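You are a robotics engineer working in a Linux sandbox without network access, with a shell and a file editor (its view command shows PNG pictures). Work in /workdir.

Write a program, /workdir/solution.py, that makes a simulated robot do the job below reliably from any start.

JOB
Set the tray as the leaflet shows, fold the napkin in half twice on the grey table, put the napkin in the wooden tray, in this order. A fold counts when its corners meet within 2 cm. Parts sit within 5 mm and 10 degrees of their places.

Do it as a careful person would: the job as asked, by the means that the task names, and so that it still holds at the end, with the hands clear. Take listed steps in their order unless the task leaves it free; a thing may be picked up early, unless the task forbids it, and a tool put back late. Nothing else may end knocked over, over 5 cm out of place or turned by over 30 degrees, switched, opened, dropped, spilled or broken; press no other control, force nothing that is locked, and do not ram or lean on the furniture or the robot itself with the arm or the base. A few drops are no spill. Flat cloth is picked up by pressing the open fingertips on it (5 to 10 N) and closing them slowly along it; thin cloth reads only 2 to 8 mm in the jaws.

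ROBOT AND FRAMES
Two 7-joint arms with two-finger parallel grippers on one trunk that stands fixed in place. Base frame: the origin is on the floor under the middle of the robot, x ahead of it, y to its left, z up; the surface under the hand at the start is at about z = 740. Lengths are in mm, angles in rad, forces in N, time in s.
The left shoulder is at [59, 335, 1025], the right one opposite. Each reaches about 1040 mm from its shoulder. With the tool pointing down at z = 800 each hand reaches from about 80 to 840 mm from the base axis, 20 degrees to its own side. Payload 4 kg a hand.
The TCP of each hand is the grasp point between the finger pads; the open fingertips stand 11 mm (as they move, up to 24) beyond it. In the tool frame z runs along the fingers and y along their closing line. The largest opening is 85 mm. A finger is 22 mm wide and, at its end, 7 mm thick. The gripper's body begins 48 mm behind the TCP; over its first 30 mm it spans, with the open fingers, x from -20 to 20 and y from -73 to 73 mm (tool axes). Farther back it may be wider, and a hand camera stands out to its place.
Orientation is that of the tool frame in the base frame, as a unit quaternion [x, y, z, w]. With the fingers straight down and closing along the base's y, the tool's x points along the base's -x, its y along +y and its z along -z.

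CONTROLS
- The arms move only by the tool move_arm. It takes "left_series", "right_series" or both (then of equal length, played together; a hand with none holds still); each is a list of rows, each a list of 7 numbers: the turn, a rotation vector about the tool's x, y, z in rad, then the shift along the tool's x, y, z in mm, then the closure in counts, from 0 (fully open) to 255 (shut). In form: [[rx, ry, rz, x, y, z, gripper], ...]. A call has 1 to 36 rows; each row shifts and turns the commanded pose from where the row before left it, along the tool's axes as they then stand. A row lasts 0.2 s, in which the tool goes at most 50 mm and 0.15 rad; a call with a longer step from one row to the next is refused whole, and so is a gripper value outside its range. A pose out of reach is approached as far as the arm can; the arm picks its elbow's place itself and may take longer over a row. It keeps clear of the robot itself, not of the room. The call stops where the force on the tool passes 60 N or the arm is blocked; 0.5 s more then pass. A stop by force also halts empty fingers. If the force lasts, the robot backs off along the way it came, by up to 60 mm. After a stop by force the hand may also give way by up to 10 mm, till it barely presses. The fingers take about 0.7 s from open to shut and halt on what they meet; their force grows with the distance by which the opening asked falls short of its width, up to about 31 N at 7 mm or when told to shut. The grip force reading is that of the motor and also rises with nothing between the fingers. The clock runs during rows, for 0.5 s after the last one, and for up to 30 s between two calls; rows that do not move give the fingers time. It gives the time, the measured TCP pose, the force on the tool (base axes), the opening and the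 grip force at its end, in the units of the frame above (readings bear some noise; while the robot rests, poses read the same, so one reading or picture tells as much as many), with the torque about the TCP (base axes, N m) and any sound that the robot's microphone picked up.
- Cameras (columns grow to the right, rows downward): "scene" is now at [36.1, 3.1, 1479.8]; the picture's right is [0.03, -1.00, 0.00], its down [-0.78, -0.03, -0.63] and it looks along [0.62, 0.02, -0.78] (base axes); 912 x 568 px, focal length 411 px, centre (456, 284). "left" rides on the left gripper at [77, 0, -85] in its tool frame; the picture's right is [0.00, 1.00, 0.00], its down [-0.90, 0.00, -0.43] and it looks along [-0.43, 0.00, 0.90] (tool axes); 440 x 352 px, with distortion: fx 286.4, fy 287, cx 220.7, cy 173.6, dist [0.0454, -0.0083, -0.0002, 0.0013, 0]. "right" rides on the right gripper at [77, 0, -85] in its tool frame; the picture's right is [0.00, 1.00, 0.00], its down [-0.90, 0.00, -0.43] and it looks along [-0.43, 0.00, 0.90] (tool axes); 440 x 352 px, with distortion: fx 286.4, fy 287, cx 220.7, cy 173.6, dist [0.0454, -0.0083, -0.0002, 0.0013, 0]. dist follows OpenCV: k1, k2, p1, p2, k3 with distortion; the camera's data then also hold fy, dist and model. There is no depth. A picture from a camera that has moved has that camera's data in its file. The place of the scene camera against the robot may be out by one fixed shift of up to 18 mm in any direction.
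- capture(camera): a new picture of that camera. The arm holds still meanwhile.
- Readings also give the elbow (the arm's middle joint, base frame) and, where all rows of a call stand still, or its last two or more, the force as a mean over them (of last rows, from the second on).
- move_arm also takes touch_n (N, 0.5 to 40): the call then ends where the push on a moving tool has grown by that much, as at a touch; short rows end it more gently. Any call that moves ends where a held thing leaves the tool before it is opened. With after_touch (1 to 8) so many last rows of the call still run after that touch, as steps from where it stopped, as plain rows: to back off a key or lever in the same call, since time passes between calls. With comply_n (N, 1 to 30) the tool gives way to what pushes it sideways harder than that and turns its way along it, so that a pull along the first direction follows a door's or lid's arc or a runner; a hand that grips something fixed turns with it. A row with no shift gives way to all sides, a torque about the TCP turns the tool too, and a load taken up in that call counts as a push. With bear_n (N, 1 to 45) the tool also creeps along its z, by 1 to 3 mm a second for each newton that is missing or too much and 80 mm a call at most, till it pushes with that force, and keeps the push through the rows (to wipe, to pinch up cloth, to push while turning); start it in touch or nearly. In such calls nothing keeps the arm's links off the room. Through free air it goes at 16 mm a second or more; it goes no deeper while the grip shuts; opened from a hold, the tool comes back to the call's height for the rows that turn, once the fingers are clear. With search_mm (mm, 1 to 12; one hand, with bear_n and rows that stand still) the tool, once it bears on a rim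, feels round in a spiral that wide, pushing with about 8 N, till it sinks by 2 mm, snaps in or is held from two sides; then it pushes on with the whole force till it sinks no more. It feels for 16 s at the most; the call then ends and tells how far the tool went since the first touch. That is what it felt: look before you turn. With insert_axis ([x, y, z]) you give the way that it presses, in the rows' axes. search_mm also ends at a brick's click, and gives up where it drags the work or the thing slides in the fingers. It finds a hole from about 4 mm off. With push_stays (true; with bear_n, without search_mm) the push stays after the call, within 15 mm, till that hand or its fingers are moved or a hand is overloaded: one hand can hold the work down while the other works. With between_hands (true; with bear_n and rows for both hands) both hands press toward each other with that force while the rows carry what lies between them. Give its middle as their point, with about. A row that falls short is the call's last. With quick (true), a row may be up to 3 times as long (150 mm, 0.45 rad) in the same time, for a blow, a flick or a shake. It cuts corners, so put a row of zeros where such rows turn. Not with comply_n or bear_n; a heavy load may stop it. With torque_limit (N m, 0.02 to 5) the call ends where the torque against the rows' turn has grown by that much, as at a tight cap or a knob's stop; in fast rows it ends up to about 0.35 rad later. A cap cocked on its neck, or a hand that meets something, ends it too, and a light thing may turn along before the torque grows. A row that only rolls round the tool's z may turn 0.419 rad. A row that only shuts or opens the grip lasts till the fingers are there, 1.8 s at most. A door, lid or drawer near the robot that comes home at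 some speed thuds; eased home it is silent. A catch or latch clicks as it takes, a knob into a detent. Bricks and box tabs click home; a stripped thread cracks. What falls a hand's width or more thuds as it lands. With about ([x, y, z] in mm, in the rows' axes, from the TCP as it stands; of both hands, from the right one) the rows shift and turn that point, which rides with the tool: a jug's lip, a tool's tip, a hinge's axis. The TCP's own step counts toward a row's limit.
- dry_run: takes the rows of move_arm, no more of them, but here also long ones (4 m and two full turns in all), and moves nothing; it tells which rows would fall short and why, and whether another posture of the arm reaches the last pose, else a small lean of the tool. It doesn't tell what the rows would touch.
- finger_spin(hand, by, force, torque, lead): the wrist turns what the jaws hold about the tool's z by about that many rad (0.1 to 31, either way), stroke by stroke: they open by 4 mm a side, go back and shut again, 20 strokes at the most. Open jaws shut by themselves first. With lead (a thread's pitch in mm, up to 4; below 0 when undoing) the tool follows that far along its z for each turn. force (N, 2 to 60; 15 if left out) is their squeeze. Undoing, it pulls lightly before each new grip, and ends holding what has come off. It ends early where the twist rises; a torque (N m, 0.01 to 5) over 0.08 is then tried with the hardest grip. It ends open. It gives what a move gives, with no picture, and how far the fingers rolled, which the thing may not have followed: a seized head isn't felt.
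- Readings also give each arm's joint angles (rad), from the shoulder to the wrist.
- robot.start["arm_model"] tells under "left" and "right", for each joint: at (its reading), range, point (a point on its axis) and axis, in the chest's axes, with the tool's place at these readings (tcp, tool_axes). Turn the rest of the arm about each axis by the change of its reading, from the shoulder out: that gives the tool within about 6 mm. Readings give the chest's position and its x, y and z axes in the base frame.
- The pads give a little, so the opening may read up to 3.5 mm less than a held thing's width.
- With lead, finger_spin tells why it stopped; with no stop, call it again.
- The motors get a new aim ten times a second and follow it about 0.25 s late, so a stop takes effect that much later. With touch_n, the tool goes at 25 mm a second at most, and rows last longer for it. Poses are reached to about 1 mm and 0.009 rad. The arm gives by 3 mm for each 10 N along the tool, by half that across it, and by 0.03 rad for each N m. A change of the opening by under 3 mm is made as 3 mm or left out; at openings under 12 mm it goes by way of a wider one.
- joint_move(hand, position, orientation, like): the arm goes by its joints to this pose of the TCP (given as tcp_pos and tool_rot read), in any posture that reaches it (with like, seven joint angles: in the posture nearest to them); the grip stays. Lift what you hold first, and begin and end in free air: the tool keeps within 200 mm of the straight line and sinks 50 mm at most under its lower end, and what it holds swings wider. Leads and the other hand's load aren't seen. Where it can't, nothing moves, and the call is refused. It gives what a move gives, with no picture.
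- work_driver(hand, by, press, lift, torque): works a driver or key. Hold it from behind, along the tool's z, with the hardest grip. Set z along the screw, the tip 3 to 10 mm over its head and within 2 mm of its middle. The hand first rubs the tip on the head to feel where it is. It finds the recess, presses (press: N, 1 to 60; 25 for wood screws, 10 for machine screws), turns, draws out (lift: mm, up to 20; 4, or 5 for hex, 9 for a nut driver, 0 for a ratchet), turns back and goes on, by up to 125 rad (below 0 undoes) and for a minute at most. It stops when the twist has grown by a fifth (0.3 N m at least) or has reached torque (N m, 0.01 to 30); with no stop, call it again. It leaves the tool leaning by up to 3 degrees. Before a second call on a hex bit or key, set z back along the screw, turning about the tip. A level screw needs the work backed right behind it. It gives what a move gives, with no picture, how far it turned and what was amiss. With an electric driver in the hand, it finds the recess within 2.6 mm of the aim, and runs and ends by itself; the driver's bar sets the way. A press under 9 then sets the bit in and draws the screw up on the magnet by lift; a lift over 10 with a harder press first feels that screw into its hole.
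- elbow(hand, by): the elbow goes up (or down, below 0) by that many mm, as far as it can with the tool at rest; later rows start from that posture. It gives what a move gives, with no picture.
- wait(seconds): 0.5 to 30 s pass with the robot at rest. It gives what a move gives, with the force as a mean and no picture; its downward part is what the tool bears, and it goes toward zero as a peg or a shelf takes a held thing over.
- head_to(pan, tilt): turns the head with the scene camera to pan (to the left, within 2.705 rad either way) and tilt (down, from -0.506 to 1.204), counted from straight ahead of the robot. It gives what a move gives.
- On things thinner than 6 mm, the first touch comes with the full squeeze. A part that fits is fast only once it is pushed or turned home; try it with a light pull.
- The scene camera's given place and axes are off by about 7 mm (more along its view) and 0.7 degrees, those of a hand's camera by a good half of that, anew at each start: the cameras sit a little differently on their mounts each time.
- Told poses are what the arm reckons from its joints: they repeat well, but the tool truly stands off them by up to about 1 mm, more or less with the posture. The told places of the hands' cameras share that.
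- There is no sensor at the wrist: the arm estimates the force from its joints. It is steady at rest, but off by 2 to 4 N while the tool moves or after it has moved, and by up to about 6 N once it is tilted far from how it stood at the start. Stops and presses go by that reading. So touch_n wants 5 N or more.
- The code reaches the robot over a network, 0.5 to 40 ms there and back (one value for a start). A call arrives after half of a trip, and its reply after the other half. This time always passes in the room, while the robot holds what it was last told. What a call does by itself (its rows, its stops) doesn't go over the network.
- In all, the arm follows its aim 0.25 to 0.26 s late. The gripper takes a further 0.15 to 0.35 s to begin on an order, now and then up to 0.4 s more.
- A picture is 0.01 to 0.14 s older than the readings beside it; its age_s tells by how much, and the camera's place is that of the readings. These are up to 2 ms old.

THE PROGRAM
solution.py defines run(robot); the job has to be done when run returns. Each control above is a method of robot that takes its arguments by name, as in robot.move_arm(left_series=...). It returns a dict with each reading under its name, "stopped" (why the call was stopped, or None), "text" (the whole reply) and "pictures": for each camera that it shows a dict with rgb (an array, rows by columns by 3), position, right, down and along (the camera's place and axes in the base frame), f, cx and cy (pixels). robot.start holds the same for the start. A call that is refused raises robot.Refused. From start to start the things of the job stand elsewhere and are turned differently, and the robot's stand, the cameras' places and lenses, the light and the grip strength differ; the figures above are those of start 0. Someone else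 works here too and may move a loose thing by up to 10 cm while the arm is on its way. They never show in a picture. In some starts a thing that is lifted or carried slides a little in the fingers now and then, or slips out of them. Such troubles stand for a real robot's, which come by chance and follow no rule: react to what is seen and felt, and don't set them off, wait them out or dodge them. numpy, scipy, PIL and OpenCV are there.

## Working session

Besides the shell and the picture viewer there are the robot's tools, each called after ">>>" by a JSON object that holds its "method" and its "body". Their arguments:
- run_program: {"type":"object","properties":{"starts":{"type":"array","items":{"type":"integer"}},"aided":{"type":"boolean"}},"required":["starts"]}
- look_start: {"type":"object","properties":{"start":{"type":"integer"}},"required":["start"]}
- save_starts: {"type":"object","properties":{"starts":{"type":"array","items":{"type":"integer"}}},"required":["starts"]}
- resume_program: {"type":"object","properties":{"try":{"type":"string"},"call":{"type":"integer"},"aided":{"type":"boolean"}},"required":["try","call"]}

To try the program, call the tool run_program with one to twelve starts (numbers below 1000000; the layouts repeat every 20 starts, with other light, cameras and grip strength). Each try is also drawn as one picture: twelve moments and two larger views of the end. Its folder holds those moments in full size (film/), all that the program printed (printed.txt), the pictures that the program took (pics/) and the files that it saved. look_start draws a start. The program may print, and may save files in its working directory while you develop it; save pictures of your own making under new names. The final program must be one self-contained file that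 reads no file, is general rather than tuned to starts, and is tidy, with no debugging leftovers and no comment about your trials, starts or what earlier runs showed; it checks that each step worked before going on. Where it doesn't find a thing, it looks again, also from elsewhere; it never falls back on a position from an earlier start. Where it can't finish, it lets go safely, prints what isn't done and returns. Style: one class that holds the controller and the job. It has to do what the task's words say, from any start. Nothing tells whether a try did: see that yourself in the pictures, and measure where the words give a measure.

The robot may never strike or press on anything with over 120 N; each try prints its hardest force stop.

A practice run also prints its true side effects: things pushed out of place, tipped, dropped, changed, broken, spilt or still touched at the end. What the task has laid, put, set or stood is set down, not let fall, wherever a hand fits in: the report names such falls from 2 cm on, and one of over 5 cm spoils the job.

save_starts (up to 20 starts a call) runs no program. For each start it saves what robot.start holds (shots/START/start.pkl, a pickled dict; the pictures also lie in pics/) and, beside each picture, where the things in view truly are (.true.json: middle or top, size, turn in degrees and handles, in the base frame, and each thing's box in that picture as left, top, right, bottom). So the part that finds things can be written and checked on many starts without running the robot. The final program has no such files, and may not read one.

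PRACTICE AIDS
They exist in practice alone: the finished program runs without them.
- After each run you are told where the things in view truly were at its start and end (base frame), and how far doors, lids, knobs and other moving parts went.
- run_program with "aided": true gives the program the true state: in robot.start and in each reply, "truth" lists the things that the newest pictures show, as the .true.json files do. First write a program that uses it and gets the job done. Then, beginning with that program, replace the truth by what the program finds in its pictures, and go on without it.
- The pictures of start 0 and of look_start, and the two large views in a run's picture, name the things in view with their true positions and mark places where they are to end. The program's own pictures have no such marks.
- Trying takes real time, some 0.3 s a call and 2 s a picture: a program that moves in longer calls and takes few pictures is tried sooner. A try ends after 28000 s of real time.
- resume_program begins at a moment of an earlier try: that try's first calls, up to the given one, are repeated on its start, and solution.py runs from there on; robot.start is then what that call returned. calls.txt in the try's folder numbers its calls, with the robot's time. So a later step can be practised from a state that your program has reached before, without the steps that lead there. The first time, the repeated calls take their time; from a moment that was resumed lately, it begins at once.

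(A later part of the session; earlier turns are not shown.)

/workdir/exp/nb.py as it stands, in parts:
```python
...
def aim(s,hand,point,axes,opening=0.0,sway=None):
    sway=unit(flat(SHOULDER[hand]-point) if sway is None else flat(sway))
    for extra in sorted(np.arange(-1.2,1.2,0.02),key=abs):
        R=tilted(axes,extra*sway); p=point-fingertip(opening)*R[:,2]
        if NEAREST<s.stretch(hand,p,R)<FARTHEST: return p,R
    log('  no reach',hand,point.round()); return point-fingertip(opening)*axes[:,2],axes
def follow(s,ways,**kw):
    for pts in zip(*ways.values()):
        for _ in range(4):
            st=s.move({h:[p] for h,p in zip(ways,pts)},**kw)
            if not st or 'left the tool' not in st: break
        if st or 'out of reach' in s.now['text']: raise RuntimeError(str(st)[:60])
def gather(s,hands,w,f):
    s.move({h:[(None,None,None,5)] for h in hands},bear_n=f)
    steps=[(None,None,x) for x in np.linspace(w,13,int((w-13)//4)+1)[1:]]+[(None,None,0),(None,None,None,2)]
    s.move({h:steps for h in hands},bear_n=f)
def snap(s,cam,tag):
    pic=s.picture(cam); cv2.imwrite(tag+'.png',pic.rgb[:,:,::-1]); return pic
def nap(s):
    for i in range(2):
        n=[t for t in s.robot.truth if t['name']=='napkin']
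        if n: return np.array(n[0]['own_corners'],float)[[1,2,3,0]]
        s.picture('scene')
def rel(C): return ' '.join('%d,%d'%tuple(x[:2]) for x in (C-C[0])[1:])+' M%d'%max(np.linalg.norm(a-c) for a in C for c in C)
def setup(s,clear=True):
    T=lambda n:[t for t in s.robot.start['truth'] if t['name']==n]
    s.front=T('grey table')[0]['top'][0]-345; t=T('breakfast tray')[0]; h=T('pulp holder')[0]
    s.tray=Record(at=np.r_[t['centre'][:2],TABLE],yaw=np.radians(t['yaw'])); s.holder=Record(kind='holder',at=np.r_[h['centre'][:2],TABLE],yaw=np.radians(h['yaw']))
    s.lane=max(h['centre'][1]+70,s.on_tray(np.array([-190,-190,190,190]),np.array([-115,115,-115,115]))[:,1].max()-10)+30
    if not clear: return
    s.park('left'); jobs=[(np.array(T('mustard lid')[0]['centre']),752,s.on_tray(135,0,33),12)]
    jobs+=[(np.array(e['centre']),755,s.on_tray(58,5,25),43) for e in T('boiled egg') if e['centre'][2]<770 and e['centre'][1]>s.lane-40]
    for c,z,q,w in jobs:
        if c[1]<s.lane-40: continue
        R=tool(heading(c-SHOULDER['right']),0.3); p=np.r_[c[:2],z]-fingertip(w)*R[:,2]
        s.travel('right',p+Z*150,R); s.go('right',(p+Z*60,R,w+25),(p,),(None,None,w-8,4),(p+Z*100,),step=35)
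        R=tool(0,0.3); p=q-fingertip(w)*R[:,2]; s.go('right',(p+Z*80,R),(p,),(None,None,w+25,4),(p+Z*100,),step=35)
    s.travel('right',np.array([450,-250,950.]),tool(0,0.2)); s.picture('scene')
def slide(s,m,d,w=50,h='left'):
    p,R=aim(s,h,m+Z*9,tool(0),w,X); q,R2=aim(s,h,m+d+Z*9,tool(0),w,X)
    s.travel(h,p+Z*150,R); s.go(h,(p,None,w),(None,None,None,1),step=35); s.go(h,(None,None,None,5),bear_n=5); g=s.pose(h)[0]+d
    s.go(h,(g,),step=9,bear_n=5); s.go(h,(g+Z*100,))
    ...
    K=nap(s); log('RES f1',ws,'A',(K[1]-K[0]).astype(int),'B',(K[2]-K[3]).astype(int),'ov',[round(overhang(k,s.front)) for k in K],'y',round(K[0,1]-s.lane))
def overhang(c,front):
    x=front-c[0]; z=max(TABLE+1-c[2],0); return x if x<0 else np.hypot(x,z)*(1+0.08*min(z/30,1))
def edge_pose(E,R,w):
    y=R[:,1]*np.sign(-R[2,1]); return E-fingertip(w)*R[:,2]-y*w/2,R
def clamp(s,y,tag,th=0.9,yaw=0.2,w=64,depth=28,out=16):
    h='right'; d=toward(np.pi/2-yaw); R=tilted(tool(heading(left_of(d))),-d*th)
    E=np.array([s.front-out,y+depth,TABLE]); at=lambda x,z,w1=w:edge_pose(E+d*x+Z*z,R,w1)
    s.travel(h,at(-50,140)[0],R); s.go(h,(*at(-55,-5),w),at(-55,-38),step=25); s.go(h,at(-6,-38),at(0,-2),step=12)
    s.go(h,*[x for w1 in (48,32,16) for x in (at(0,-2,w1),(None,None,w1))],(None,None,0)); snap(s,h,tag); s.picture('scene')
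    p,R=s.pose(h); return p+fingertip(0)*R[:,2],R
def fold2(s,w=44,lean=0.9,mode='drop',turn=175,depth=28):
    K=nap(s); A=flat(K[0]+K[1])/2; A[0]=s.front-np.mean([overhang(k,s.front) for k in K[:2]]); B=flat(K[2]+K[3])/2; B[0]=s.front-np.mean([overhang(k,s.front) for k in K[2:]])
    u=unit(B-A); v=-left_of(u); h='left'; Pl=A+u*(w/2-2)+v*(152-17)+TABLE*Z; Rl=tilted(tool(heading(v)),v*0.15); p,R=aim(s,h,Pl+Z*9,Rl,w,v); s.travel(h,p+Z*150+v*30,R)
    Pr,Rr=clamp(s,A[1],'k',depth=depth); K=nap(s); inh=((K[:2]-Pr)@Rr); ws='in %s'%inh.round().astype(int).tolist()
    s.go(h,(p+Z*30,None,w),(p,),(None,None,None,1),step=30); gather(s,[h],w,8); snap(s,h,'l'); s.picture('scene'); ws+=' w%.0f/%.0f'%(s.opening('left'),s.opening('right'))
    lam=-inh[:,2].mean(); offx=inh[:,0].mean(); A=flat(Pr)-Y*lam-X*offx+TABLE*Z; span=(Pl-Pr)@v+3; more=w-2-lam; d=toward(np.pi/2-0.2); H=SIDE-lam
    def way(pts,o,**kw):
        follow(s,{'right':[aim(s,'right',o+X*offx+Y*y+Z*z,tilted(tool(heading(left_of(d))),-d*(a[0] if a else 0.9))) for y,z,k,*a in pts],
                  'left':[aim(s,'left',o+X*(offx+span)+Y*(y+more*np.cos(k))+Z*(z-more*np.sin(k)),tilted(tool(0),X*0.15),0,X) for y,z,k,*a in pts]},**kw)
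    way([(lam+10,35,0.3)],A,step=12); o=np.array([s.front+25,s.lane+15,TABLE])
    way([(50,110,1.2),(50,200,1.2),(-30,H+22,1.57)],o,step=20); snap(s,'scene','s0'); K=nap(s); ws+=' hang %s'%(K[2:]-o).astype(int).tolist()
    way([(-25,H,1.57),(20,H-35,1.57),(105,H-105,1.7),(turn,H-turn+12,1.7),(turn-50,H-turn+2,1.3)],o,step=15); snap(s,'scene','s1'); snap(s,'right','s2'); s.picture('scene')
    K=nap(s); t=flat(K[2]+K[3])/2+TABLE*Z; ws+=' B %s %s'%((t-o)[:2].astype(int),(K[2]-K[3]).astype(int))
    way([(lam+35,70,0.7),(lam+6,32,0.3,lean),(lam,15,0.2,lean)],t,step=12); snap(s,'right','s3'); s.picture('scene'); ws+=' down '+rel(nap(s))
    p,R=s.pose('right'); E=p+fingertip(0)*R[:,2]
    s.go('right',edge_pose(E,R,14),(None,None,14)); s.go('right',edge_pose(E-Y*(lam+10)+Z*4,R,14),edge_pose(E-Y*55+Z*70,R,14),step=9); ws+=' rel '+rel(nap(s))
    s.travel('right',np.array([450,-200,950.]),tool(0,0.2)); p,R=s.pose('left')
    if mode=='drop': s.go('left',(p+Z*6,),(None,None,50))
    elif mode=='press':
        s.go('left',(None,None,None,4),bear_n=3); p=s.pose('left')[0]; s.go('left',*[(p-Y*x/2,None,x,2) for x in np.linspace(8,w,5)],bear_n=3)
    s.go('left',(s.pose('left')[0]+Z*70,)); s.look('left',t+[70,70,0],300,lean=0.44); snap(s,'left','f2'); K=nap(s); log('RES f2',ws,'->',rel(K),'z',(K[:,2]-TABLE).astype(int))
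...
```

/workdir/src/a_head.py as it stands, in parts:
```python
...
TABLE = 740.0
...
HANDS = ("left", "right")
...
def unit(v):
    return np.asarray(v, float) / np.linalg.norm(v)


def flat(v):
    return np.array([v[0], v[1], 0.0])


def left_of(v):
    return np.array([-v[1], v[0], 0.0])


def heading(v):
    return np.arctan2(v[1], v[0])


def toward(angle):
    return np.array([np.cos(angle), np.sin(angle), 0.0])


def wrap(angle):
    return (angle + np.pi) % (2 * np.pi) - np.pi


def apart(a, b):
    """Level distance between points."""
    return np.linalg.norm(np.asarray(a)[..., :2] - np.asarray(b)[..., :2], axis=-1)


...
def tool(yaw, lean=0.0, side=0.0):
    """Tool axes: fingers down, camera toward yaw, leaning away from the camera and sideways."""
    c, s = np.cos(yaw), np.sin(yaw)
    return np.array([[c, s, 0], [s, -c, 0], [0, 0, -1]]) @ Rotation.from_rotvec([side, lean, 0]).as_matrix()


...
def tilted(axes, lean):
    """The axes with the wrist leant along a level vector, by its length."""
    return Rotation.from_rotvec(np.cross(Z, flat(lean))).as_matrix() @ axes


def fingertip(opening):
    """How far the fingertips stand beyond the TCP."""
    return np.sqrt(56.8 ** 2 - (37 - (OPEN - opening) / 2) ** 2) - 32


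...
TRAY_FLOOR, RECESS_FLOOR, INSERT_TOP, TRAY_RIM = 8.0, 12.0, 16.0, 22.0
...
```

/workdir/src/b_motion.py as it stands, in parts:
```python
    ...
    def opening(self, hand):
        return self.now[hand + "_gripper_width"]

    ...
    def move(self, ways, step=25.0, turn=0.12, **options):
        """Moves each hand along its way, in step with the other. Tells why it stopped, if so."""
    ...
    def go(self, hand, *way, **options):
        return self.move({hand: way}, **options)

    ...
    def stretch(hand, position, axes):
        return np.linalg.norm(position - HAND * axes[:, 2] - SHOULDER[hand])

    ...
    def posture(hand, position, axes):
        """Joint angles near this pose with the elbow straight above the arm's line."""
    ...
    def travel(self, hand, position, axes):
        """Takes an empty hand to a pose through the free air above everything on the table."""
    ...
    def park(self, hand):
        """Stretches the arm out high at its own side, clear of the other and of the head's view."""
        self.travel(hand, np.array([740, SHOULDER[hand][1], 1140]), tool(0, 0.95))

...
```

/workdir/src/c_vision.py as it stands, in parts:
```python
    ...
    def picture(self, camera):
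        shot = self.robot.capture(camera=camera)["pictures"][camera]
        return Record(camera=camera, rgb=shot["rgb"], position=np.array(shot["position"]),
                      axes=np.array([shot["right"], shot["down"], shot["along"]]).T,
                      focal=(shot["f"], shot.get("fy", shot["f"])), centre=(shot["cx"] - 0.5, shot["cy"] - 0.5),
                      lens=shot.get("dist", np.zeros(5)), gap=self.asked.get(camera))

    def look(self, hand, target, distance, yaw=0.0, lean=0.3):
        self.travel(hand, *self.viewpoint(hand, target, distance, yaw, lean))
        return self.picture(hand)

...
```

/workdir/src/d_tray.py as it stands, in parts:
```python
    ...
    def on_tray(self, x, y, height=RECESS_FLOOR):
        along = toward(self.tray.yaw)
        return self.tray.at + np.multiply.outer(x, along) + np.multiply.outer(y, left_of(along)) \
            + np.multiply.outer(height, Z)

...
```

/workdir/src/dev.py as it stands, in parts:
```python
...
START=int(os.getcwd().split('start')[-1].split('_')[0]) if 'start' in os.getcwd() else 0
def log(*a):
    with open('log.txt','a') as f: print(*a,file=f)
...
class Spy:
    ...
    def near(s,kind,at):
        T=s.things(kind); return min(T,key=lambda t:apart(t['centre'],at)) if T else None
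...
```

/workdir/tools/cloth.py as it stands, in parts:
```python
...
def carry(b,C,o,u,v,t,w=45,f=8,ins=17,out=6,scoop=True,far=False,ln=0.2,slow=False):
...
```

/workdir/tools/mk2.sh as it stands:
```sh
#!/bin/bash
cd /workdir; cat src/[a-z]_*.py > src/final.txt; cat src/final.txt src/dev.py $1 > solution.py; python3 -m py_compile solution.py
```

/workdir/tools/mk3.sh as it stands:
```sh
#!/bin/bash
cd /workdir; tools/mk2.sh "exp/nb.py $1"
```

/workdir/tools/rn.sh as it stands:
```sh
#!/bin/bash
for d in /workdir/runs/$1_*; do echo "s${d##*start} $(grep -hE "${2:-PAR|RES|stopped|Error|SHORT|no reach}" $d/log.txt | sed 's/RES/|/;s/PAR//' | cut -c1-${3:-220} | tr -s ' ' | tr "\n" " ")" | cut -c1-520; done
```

View /workdir/view/a.png

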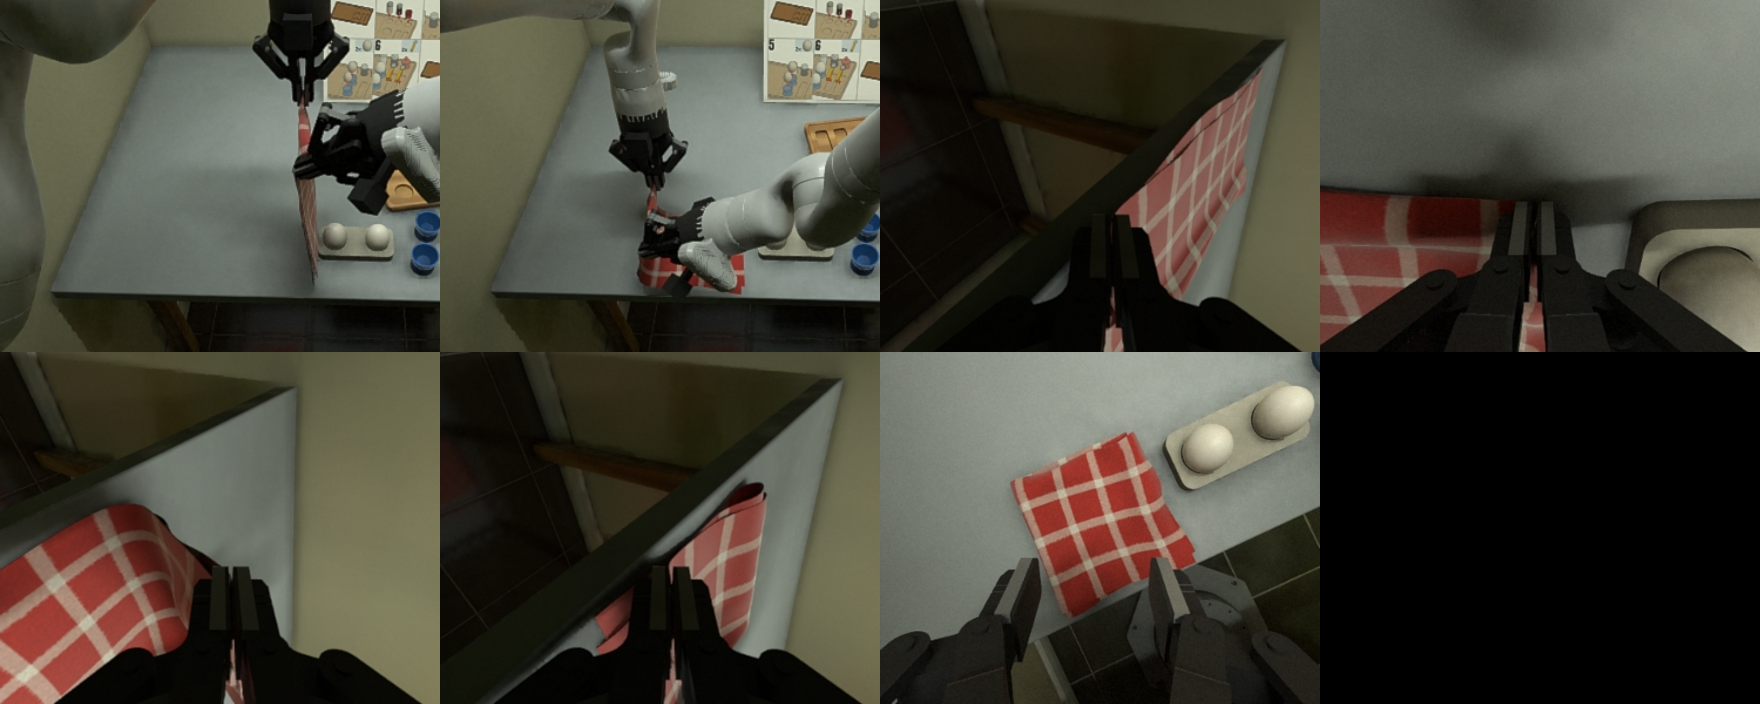

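```bash
cd /workdir; python3 - <<'E'
s=open('exp/nb.py').read()
a=s.index('def slide('); b=s.index('def overhang(')
s=s[:a]+'''def slide(s,P,d,w=50,spin=0.0,yaw=0.0):
    """hands press at P[h] and move by d"""
    R0={h:tool(yaw) for h in P}; G={h:aim(s,h,P[h]+Z*9,R0[h],w,toward(yaw)) for h in P}; E={h:aim(s,h,P[h]+d+Z*9,tool(yaw+spin),w,toward(yaw+spin)) for h in P}
    for h in P: s.travel(h,G[h][0]+Z*150,G[h][1])
    s.move({h:[(G[h][0]+Z*40,None,w),(G[h][0],),(None,None,None,1)] for h in P},step=35); s.move({h:[(None,None,None,5)] for h in P},bear_n=6)
    s.move({h:[(s.pose(h)[0]+E[h][0]-G[h][0],E[h][1])] for h in P},step=9,turn=0.03,bear_n=6); s.move({h:[(s.pose(h)[0]+Z*100,)] for h in P})
def predrag(s):
    K=nap(s); near=flat(K[0]+K[3])/2; yaw=0.1; y=min(near[1],s.lane+140); x=max(s.front+20,min(near[0],44+np.sqrt(695**2-(y+335)**2))); goal=np.array([x,y,0])+toward(yaw)*152
    c=flat(K.mean(0)); a0=heading(K[1]+K[2]-K[0]-K[3]); best=None
    for r in [(-125,y) for y in range(-110,70,10)]+[(x,-125) for x in range(-110,30,10)]:
        at=lambda c,a:c+r[0]*toward(a)+r[1]*left_of(toward(a)); d=at(goal,yaw)-at(c,a0); a=a0
        for i in range(10): a+=np.cross(at(0,a),d/10)[2]/(116**2+r[0]**2+r[1]**2)
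        cost=abs(a-yaw)-0.1*unit(at(0,a0))@unit(d)
        if best is None or cost<best[0]: best=cost,at(c,a0),d,a
    _,m,d,a=best; slide(s,{'left':m+TABLE*Z},d,spin=a-a0,yaw=a0)
def fold1(s,w=45,f=8,bias=0,ins=15):
    K=nap(s); r=flat(K[0]+K[3])/2+TABLE*Z; l=flat(K[1]+K[2])/2+TABLE*Z; u=unit(l-r); v=-left_of(u); a0=heading(u)
    P={'right':r+u*ins+v*bias,'left':l-u*ins+v*bias}; span=apart(*P.values())+4
    axes=lambda u,a=0,k=0:{'right':tilted(tool(heading(u)),-u*0.25*k-left_of(u)*a),'left':tilted(tool(heading(-u)),-u*0.1*k-left_of(u)*a)}
    G={h:aim(s,h,P[h]+Z*10,axes(u)[h],w,u) for h in HANDS}
    s.travel('left',G['left'][0]+Z*150,G['left'][1]); s.travel('right',G['right'][0]+Z*150-Y*60,G['right'][1])
    s.move({h:[(G[h][0]+Z*40,None,w),(G[h][0],),(None,None,None,1)] for h in HANDS},step=35); gather(s,HANDS,w,f)
    ws='yaw%.2f w%.0f/%.0f'%(a0,s.opening('left'),s.opening('right')); H=152-w/2
    def way(m,ang,z,l=0,k=1):
        u=toward(ang); return {h:aim(s,h,m+u*span/2*(1 if h=='left' else -1)+Z*z,axes(u,l,k)[h],0,None if h=='right' else X) for h in HANDS}
    def path(W,**kw): follow(s,{h:[x[h] for x in W] for h in HANDS},**kw)
    m=(P['left']+P['right'])/2; n=np.array([s.front,s.lane+152,TABLE]); path([way(m,a0,30,0,0),way(m,a0,H+30)],step=15)
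    path([way(m+(n+X*40-m)*t,a0+(np.pi/2-a0)*t,H+30,0.15*t) for t in (0.25,0.5,0.75,1)],step=20,turn=0.1)
    end=H+22; path([way(n+X*x,np.pi/2,z,l) for x,z,l in ((-5,H+25,0.15),(10,H,0.15),(60,H-35,0.15),(end-20,22,0.25),(end,8,0.25))],step=13)
    s.move({h:[(None,None,30)] for h in HANDS}); path([way(n+X*x,np.pi/2,z,l) for x,z,l in ((end+20,50,0.25),(end+20,90,0.1))],step=20)
    K=nap(s)[[3,0,1,2]][[1,0,3,2]]; s.order=[3,0,1,2]; K=nap(s)
    log('RES f1',ws,'A',(K[1]-K[0]).astype(int),'B',(K[2]-K[3]).astype(int),'x',(K[:,0]-s.front).astype(int),'y',round(K[0,1]-s.lane))
def to_edge(s,want=26):
    K=nap(s); A=flat(K[0]+K[1])/2; B=flat(K[2]+K[3])/2; u=unit(B-A); v=-left_of(u); d=X*(s.front-want-A[0])
    slide(s,{'right':A+u*60+v*70+TABLE*Z,'left':B-u*60+v*70+TABLE*Z},d); s.travel('right',np.array([s.front,-150,950.]),tool(np.pi/2+0.5,0,0.3))
    K=nap(s); log('RES edge',[round(overhang(k,s.front)) for k in K],'dy',(K[:,1]-np.r_[A[1],A[1],B[1],B[1]]).astype(int)); return A+d,B+d
'''+s[b:]
s=s.replace("return np.array(n[0]['own_corners'],float)[[1,2,3,0]]","return np.array(n[0]['own_corners'],float)[[1,2,3,0]][getattr(s,'order',[0,1,2,3])]")
s=s.replace("K=nap(s)[[3,0,1,2]][[1,0,3,2]]; s.order","s.order")
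s=s.replace("e['centre'][2]<770 and e['centre'][1]>s.lane-40]","e['centre'][1]>s.lane-90]").replace("if c[1]<s.lane-40: continue","if c[1]<s.lane-90: continue")
s=s.replace("(np.array(e['centre']),755,s.on_tray(58,5,25),43) for e in T('boiled egg')","(np.array(e['centre']),e['centre'][2]-10,s.on_tray(62,2-74*i,29),43) for i,e in enumerate(T('boiled egg'))")
a=s.index("    K=nap(s); A=flat(K[0]+K[1])/2; A[0]"); b=s.index("    u=unit(B-A); v=-left_of(u); h='left'")
s=s[:a]+"    A,B=to_edge(s)\n"+s[b:]
s=s.replace("o=np.array([s.front+25,s.lane+15,TABLE])","o=np.array([s.front+40,s.lane+45,TABLE])")
s=s.replace("snap(s,'right','s2'); s.picture('scene')\n","\n")
s=s.replace("    way([(lam+35,70,0.7),(lam+6,32,0.3,lean),(lam,15,0.2,lean)],t,step=12); snap(s,'right','s3'); s.picture('scene'); ws+=' down '+rel(nap(s))",
"    way([(lam+35,70,0.7,0.3)],t,step=12); snap(s,'right','s2'); s.picture('scene'); K=nap(s); ws+=' B+%s'%(flat(K[2]+K[3])/2-t)[:2].astype(int); t=flat(K[2]+K[3])/2+TABLE*Z\n    way([(lam+6,32,0.3,lean),(lam,15,0.2,lean)],t,step=12)")
s=s.replace("; ws+=' rel '+rel(nap(s))","")
s=s.replace("S=[0,1","""def carry(s,lean=0.5,spin=0.0,want=26,extra=12):
    K=nap(s); P=flat(K.mean(0)); slide(s,{'left':P+X*68+Y*55+TABLE*Z},X*(s.front-want-P[0]),w=60); s.park('left'); K=nap(s); ws='ov %s'%[round(overhang(k,s.front)) for k in K]
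    Pr,Rr=clamp(s,P[1],'c0'); K=nap(s); ws+=' in '+rel((K-Pr)@Rr[:,[0,2,1]])+' w%.0f'%s.opening('right'); Pr=flat(Pr)+TABLE*Z
    def pose(P,ang,lean):
        d=toward(ang); return aim(s,'right',P,tilted(tool(heading(left_of(d))),-d*lean))
    a=np.pi/2-0.2; D=unit(X+Y); H=185
    follow(s,{'right':[pose(Pr+D*15+Z*35,a,0.9),pose(Pr+D*70+Z*130,a,0.6),pose(Pr+D*90+Z*(H+110),a,0.4)]},step=18); snap(s,'scene','c1')
    c=s.on_tray(-80,0,TRAY_FLOOR); a1=wrap(2*(s.tray.yaw+np.pi/2))/2; u=toward(a1); v=-left_of(u); D=unit(u+v); end=c-u*(76-28)-v*(76-10); a1-=0.2
    follow(s,{'right':[pose(end+D*(H+extra)+Z*(H+100),a1,0.3),pose(end+D*(H+extra)+Z*(H+10),a1,0.3)]},step=22); snap(s,'scene','c2')
    follow(s,{'right':[pose(end+D*x+Z*z,a1,l) for x,z,l in ((H,H,0.3),(H-45,H-35,0.3),(20,32,lean),(0,12,lean))]},step=13); snap(s,'scene','c3')
    p,R=s.pose('right'); E=p+fingertip(0)*R[:,2]; d=toward(a1)
    s.go('right',edge_pose(E,R,14),(None,None,14)); s.go('right',edge_pose(E-d*25+Z*6,R,14),edge_pose(E-d*50+Z*35,R,14),edge_pose(E-d*50+Z*90,R,14),step=9)
    s.look('right',c,300,lean=0.44); snap(s,'right','c4'); K=nap(s); log('RES c',ws,'->',rel(K),'z',(K[:,2]-TABLE-8).astype(int),'at',((K.mean(0)-c)@np.c_[u,v]).astype(int))
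S=[0,1""")
open('exp/nb.py','w').write(s)
E
cat > exp/n1.py <<'E'
def main(s):
    k=S.index(START%20); W=dict(lean=(0.9,0.55)[k%2],turn=175); log('PAR',*W.values())
    setup(s); predrag(s); fold1(s); fold2(s,**W); carry(s)
E
tools/mk3.sh exp/n1.py; sed -i 's/cut -c1-520/cut -c1-620/' tools/rn.sh
```

```text
(no output)
```

>>> {"method": "run_program", "body": {"starts": [0,1,3,4], "aided": true}}

```text
start 0: the program ran to its end; ended at 246 s after 106 calls; force stops 0; side effects: bt napkin is still touched; picture: runs/038_start0/film.png
truly, at the start (base frame, mm): breakfast tray middle [717.0, -252.0, 751.0], turned 100.0 degrees; egg cup middle [463.0, -140.0, 758.0], turned 90.0 degrees; boiled egg middle [499.0, 12.0, 772.0], turned 90.0 degrees; egg cup middle [531.0, -153.0, 758.0], turned 90.0 degrees; boiled egg middle [499.0, -62.0, 772.0], turned 90.0 degrees; egg spoon middle [493.0, -227.0, 748.0], turned -84.0 degrees; egg spoon middle [472.0, -289.0, 748.0], turned 102.0 degrees; salt pot middle [469.0, -373.0, 768.0], turned -24.0 degrees; pepper pot middle [415.0, -359.0, 768.0], turned 13.0 degrees; mustard pot middle [536.0, -370.0, 757.0], turned -4.0 degrees; mustard lid middle [480.0, 159.0, 754.0], turned 70.0 degrees; napkin middle [710.0, 268.0, 740.0], its own corners [[528.0, 395.0, 741.0], [582.0, 97.0, 741.0], [882.0, 146.0, 741.0], [827.0, 444.0, 741.0]], 100% lying open; grey table top [747.0, 34.0, 740.0], turned 90.0 degrees; wooden tray top [731.0, -330.0, 748.0], turned 100.0 degrees; pulp holder middle [499.0, -25.0, 749.0], turned 90.0 degrees
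truly, at the end (base frame, mm): breakfast tray middle [717.0, -252.0, 751.0], turned 100.0 degrees; boiled egg middle [499.0, -62.0, 772.0], turned 90.0 degrees; napkin middle [468.0, 174.0, 825.0], its own corners [[437.0, 158.0, 914.0], [434.0, 160.0, 911.0], [436.0, 154.0, 918.0], [419.0, 171.0, 898.0]], 12% lying open; pulp holder middle [499.0, -25.0, 749.0], turned 90.0 degrees

start 1: the program ran to its end; ended at 277 s after 125 calls; force stops 0; side effects: none; picture: runs/038_start1/film.png
truly, at the start (base frame, mm): breakfast tray middle [617.0, -150.0, 751.0], turned -84.0 degrees; egg cup middle [313.0, -157.0, 758.0], turned -179.0 degrees; boiled egg middle [379.0, 13.0, 772.0], turned 82.0 degrees; egg cup middle [415.0, -150.0, 758.0], turned -52.0 degrees; boiled egg middle [375.0, 215.0, 768.0], turned -179.0 degrees; egg spoon middle [311.0, -405.0, 748.0], turned 0.0 degrees; egg spoon middle [369.0, -254.0, 748.0], turned 91.0 degrees; salt pot middle [442.0, -372.0, 768.0], turned -102.0 degrees; pepper pot middle [362.0, -354.0, 768.0], turned 79.0 degrees; mustard pot middle [426.0, -319.0, 757.0], turned 95.0 degrees; mustard lid middle [357.0, 143.0, 754.0], turned -23.0 degrees; napkin middle [594.0, 258.0, 740.0], its own corners [[428.0, 405.0, 741.0], [447.0, 103.0, 741.0], [750.0, 117.0, 741.0], [731.0, 419.0, 741.0]], 100% lying open; grey table top [647.0, 34.0, 740.0], turned 90.0 degrees; wooden tray top [608.0, -70.0, 748.0], turned -84.0 degrees; pulp holder middle [374.0, -24.0, 749.0], turned 82.0 degrees; breakfast leaflet middle [876.0, -166.0, 873.0], turned -90.0 degrees
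truly, at the end (base frame, mm): napkin middle [591.0, -27.0, 762.0], its own corners [[567.0, -50.0, 749.0], [551.0, -28.0, 751.0], [508.0, -38.0, 749.0], [586.0, -18.0, 767.0]], 19% lying open

start 3: the program ran to its end; ended at 256 s after 120 calls; force stops 0; side effects: none; picture: runs/038_start3/film.png
truly, at the start (base frame, mm): breakfast tray middle [603.0, -129.0, 751.0], turned -91.0 degrees; egg cup middle [537.0, -404.0, 758.0], turned 169.0 degrees; boiled egg middle [355.0, 156.0, 768.0], turned 179.0 degrees; egg cup middle [406.0, -152.0, 758.0], turned 102.0 degrees; boiled egg middle [369.0, -68.0, 772.0], turned 92.0 degrees; egg spoon middle [354.0, -217.0, 748.0], turned 82.0 degrees; egg spoon middle [395.0, -264.0, 748.0], turned -88.0 degrees; salt pot middle [369.0, -375.0, 768.0], turned -112.0 degrees; pepper pot middle [370.0, -316.0, 768.0], turned -131.0 degrees; mustard pot middle [435.0, -346.0, 757.0], turned -53.0 degrees; mustard lid middle [302.0, 87.0, 754.0], turned -159.0 degrees; napkin middle [601.0, 273.0, 740.0], its own corners [[424.0, 407.0, 741.0], [466.0, 108.0, 741.0], [768.0, 144.0, 741.0], [726.0, 444.0, 741.0]], 100% lying open; grey table top [647.0, 34.0, 740.0], turned 90.0 degrees; wooden tray top [604.0, -49.0, 748.0], turned -91.0 degrees; pulp holder middle [368.0, -31.0, 749.0], turned 92.0 degrees; breakfast leaflet middle [853.0, -160.0, 873.0], turned -87.0 degrees
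truly, at the end (base frame, mm): breakfast tray middle [603.0, -129.0, 751.0], turned -91.0 degrees; napkin middle [594.0, -42.0, 753.0], its own corners [[528.0, 31.0, 750.0], [529.0, 19.0, 750.0], [516.0, 33.0, 749.0], [540.0, 50.0, 751.0]], 27% lying open

start 4: the program ran to its end; ended at 261 s after 108 calls; force stops 0; side effects: bt napkin on the floor; picture: runs/038_start4/film.png
truly, at the start (base frame, mm): breakfast tray middle [572.0, -165.0, 751.0], turned -84.0 degrees; egg cup middle [310.0, -127.0, 758.0], turned 23.0 degrees; boiled egg middle [369.0, 46.0, 772.0], turned 89.0 degrees; egg cup middle [399.0, -145.0, 758.0], turned 91.0 degrees; boiled egg middle [289.0, 62.0, 768.0], turned -154.0 degrees; egg spoon middle [369.0, -223.0, 748.0], turned -90.0 degrees; egg spoon middle [355.0, -280.0, 748.0], turned -89.0 degrees; salt pot middle [351.0, -337.0, 768.0], turned 45.0 degrees; pepper pot middle [273.0, -414.0, 768.0], turned 68.0 degrees; mustard pot middle [371.0, -397.0, 757.0], turned 17.0 degrees; mustard lid middle [305.0, 192.0, 754.0], turned 4.0 degrees; napkin middle [570.0, 256.0, 740.0], its own corners [[405.0, 405.0, 741.0], [421.0, 103.0, 741.0], [725.0, 113.0, 741.0], [709.0, 415.0, 741.0]], 100% lying open; grey table top [597.0, 34.0, 740.0], turned 90.0 degrees; wooden tray top [564.0, -86.0, 748.0], turned -84.0 degrees; pulp holder middle [368.0, 9.0, 749.0], turned 89.0 degrees; breakfast leaflet middle [828.0, -180.0, 873.0], turned -91.0 degrees
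truly, at the end (base frame, mm):
```

```bash
cd /workdir; tools/rn.sh 038
```

```text
s0  0.9 175 | f1 yaw0.10 w2/2 A [9 9 0] B [9 9 0] x [16 25 26 17] y -10 | edge [22, 13, 20, 29] dy [-6 3 3 -5] | f2 in [[-3, 1, -36], [-9, 0, -24]] w5/2 hang [[-23, -47, 20], [-30, -26, 36]] B [-27 -16] [ 13 -22 0] B+[ 1 -4] -> -7,4 -9,-7 -24,15 M28 z [3 2 1 1]  [100] SHORT ['right(row 1: joint 7 at its end (1 is at the shoulder); short by 3.0 mm and 0.0 ']  if st or 'out of reach' in s.now['text']: raise RuntimeError(str(st)[:60]) RuntimeError: None  [103] SHORT ['right(row 1: joint 7 at its end (1 is at the shoulder); short by 22.0 mm and 0.1']  [104] SHORT ['right(row 1: joint 7 at its end (1 is at the shoulde
s1  0.55 175 | f1 yaw0.10 w2/2 A [10 11 0] B [4 6 0] x [17 27 25 21] y -6 | edge [33, 22, -3, 4] dy [-1 8 9 0]  [53] SHORT ['right(row 2: joint 4, 7 at its end (1 is at the shoulder); short by 13.0 mm and ']  [63] stopped: row 6 (left hand): the held thing left the tool; the comman [285. 99. 787.] w 2.4 F [2.8, -0.3, 3.3] | f2 in [[-13, -3, -2], [-23, 0, 9]] w1/2 hang [[-79, -23, 67], [-88, -12, 88]] B [-54 70] [-17 -88 -11] B+[-1 -3] -> 11,19 6,-15 11,70 M85 z [-29 4 -16 -6] | c ov [80, 31, 35, 18] in 9,-12 -10,-52 26,6 M74 w5 -> -16,22 -59,12 19,32 M82 z [ 1 3 1 19] at [-51 -42] 
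s3  0.9 175 | f1 yaw0.10 w2/2 A [11 10 0] B [3 3 0] x [15 26 21 18] y -2 | edge [34, 22, 1, 7] dy [0 9 7 1] | f2 in [[12, 0, -34], [3, 0, -20]] w2/2 hang [[-10, -46, 23], [-22, -36, 36]] B [-12 -5] [ 17 -24 -1] B+[ 0 -2] -> 12,7 -1,-4 -22,20 M36 z [2 2 1 2] | c ov [22, 11, 24, 44] in -11,9 -2,0 24,26 M39 w3 -> 1,-12 -12,2 12,19 M32 z [2 2 1 3] at [-77 -80] 
s4  0.55 175 | f1 yaw0.06 w2/4 A [7 9 0] B [3 7 0] x [17 24 21 18] y -5 | edge [27, 21, 26, 29] dy [-4 4 2 -3]  [51] SHORT ['right(row 1: joint 4 at its end (1 is at the shoulder); short by 21.0 mm and 0.0']  [61] stopped: row 6 (left hand): the held thing left the tool; the comman [234. 132. 789.] w 3.2 F [1.6, -0.3, -1.8] | f2 in [[-17, -1, -10], [-16, 0, -7]] w7/3 hang [[-77, -65, 55], [-79, -58, 67]] B [-70 32] [ 2 -18 11] B+[ 8 -14] -> -18,13 -38,-183 -46,-51 M197 z [-737 -739 -739 -708] TypeError: unsupported operand type(s) for -: 'NoneType' and 'float' 
```

```bash
cd /workdir; cat > tools/mo.py <<'E'
import sys,cv2,numpy as np,glob
# mo.py cols 'run_start/name[:x0,y0,x1,y1]'...
cols=int(sys.argv[1]); ims=[]; W,H=(440,352) if cols<5 else (330,264)
for g in sys.argv[2:]:
    g,*c=g.split(':')
    for f in sorted(glob.glob('/workdir/runs/'+g+'.png')):
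        i=cv2.imread(f)
        if c: x0,y0,x1,y1=map(int,c[0].split(',')); i=i[y0:y1,x0:x1]
        elif i.shape[1]>500: i=i[100:460,180:630]
        i=cv2.resize(i,(W,H),interpolation=cv2.INTER_AREA); cv2.putText(i,f.split('start')[-1][:-4],(3,14),0,0.45,(0,255,255),1); ims.append(i)
while len(ims)%cols: ims.append(np.zeros((H,W,3),np.uint8))
cv2.imwrite('/workdir/view/a.png',np.vstack([np.hstack(ims[i:i+cols]) for i in range(0,len(ims),cols)]))
E
python3 tools/mo.py 4 038_start3/s2 038_start3/f2 038_start3/c0 038_start3/c1 038_start3/c2 038_start3/c3 038_start3/c4 038_start0/f2
cat > /tmp/q.py <<'E'
exec(open('/workdir/src/final.txt').read())
J=BreakfastJob
def edge_pose(E,R,w):
    y=R[:,1]*np.sign(-R[2,1]); return E-fingertip(w)*R[:,2]-y*w/2,R
for front,y in((252,110),(302,80),(402,60),(402,160)):
  for th,yaw,w in((0.9,0.2,64),(0.8,0.12,72),(0.7,0.12,80)):
    d=toward(np.pi/2-yaw); R=tilted(tool(heading(left_of(d))),-d*th); E=np.array([front-16,y+28,TABLE])
    P=[edge_pose(E+d*x+Z*z,R,w) for x,z in((-45,-38),(0,0))]
    print(front,y,th,[round(J.stretch('right',*p)) for p in P],J.posture('right',*P[1]).round(2))
d=toward(np.pi/2-0.2)
for P,l in(((410,110,775),0.9),((450,140,870),0.6),((470,160,1035),0.4)):
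    R=tilted(tool(heading(left_of(d))),-d*l); print(J.posture('right',np.array(P)-24*R[:,2],R).round(2))
E
python3 /tmp/q.py
```

```text
252 110 0.9 [250, 280] [ 1.08  0.93  0.    2.41  0.26 -1.1   1.64]
252 110 0.8 [275, 309] [ 1.05  0.84  0.    2.32  0.39 -0.82  1.58]
252 110 0.7 [298, 336] [ 1.09  0.78  0.    2.23  0.43 -0.58  1.49]
302 80 0.9 [257, 283] [ 0.87  0.93  0.    2.4   0.45 -1.07  1.68]
302 80 0.8 [284, 313] [ 0.86  0.84  0.    2.31  0.58 -0.8   1.57]
302 80 0.7 [304, 338] [ 0.91  0.78  0.    2.23  0.63 -0.59  1.45]
402 60 0.9 [323, 344] [ 0.6   0.91  0.    2.21  0.78 -0.89  1.55]
402 60 0.8 [350, 373] [ 0.62  0.85  0.    2.11 -2.16  0.69 -1.77]
402 60 0.7 [366, 394] [ 0.68  0.81  0.    2.05 -2.05  0.53 -1.97]
402 160 0.9 [379, 408] [ 0.81  0.93  0.    2.    0.68 -0.73  1.4 ]
402 160 0.8 [409, 439] [ 0.81  0.9   0.    1.89 -2.18  0.55 -1.98]
402 160 0.7 [429, 463] [ 0.85  0.88  0.    1.81 -1.93  0.4  -2.27]
[ 0.56  0.87  0.    2.17  0.87 -0.83  1.47]
[ 0.69  0.61  0.    1.77 -0.94  0.46  3.05]
[ 0.76  0.55  0.    1.15 -0.25  1.12  2.25]
```

View /workdir/view/a.png

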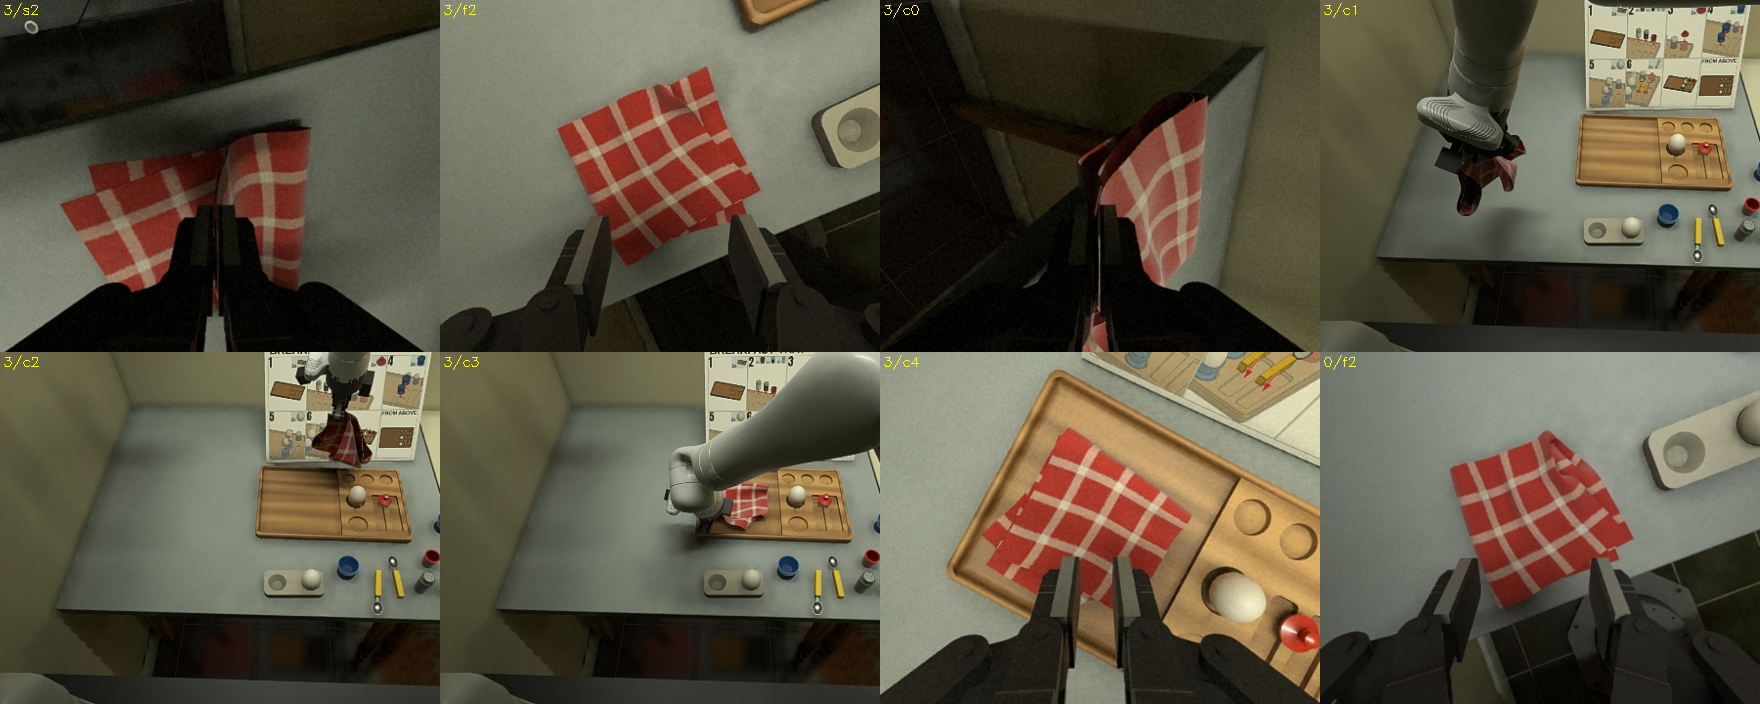

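```bash
cd /workdir && wc -l src/*.py exp/nb.py exp/n1.py dev.py && cat exp/nb.py && cat exp/n1.py && cat tools/rn.sh tools/mk3.sh
```

```text
  158 src/a_head.py
  109 src/b_motion.py
  158 src/c_vision.py
  376 src/d_tray.py
   82 src/dev.py
   10 src/z_tail.py
  121 exp/nb.py
    3 exp/n1.py
 1017 totalwc: dev.py: No such file or directory
```

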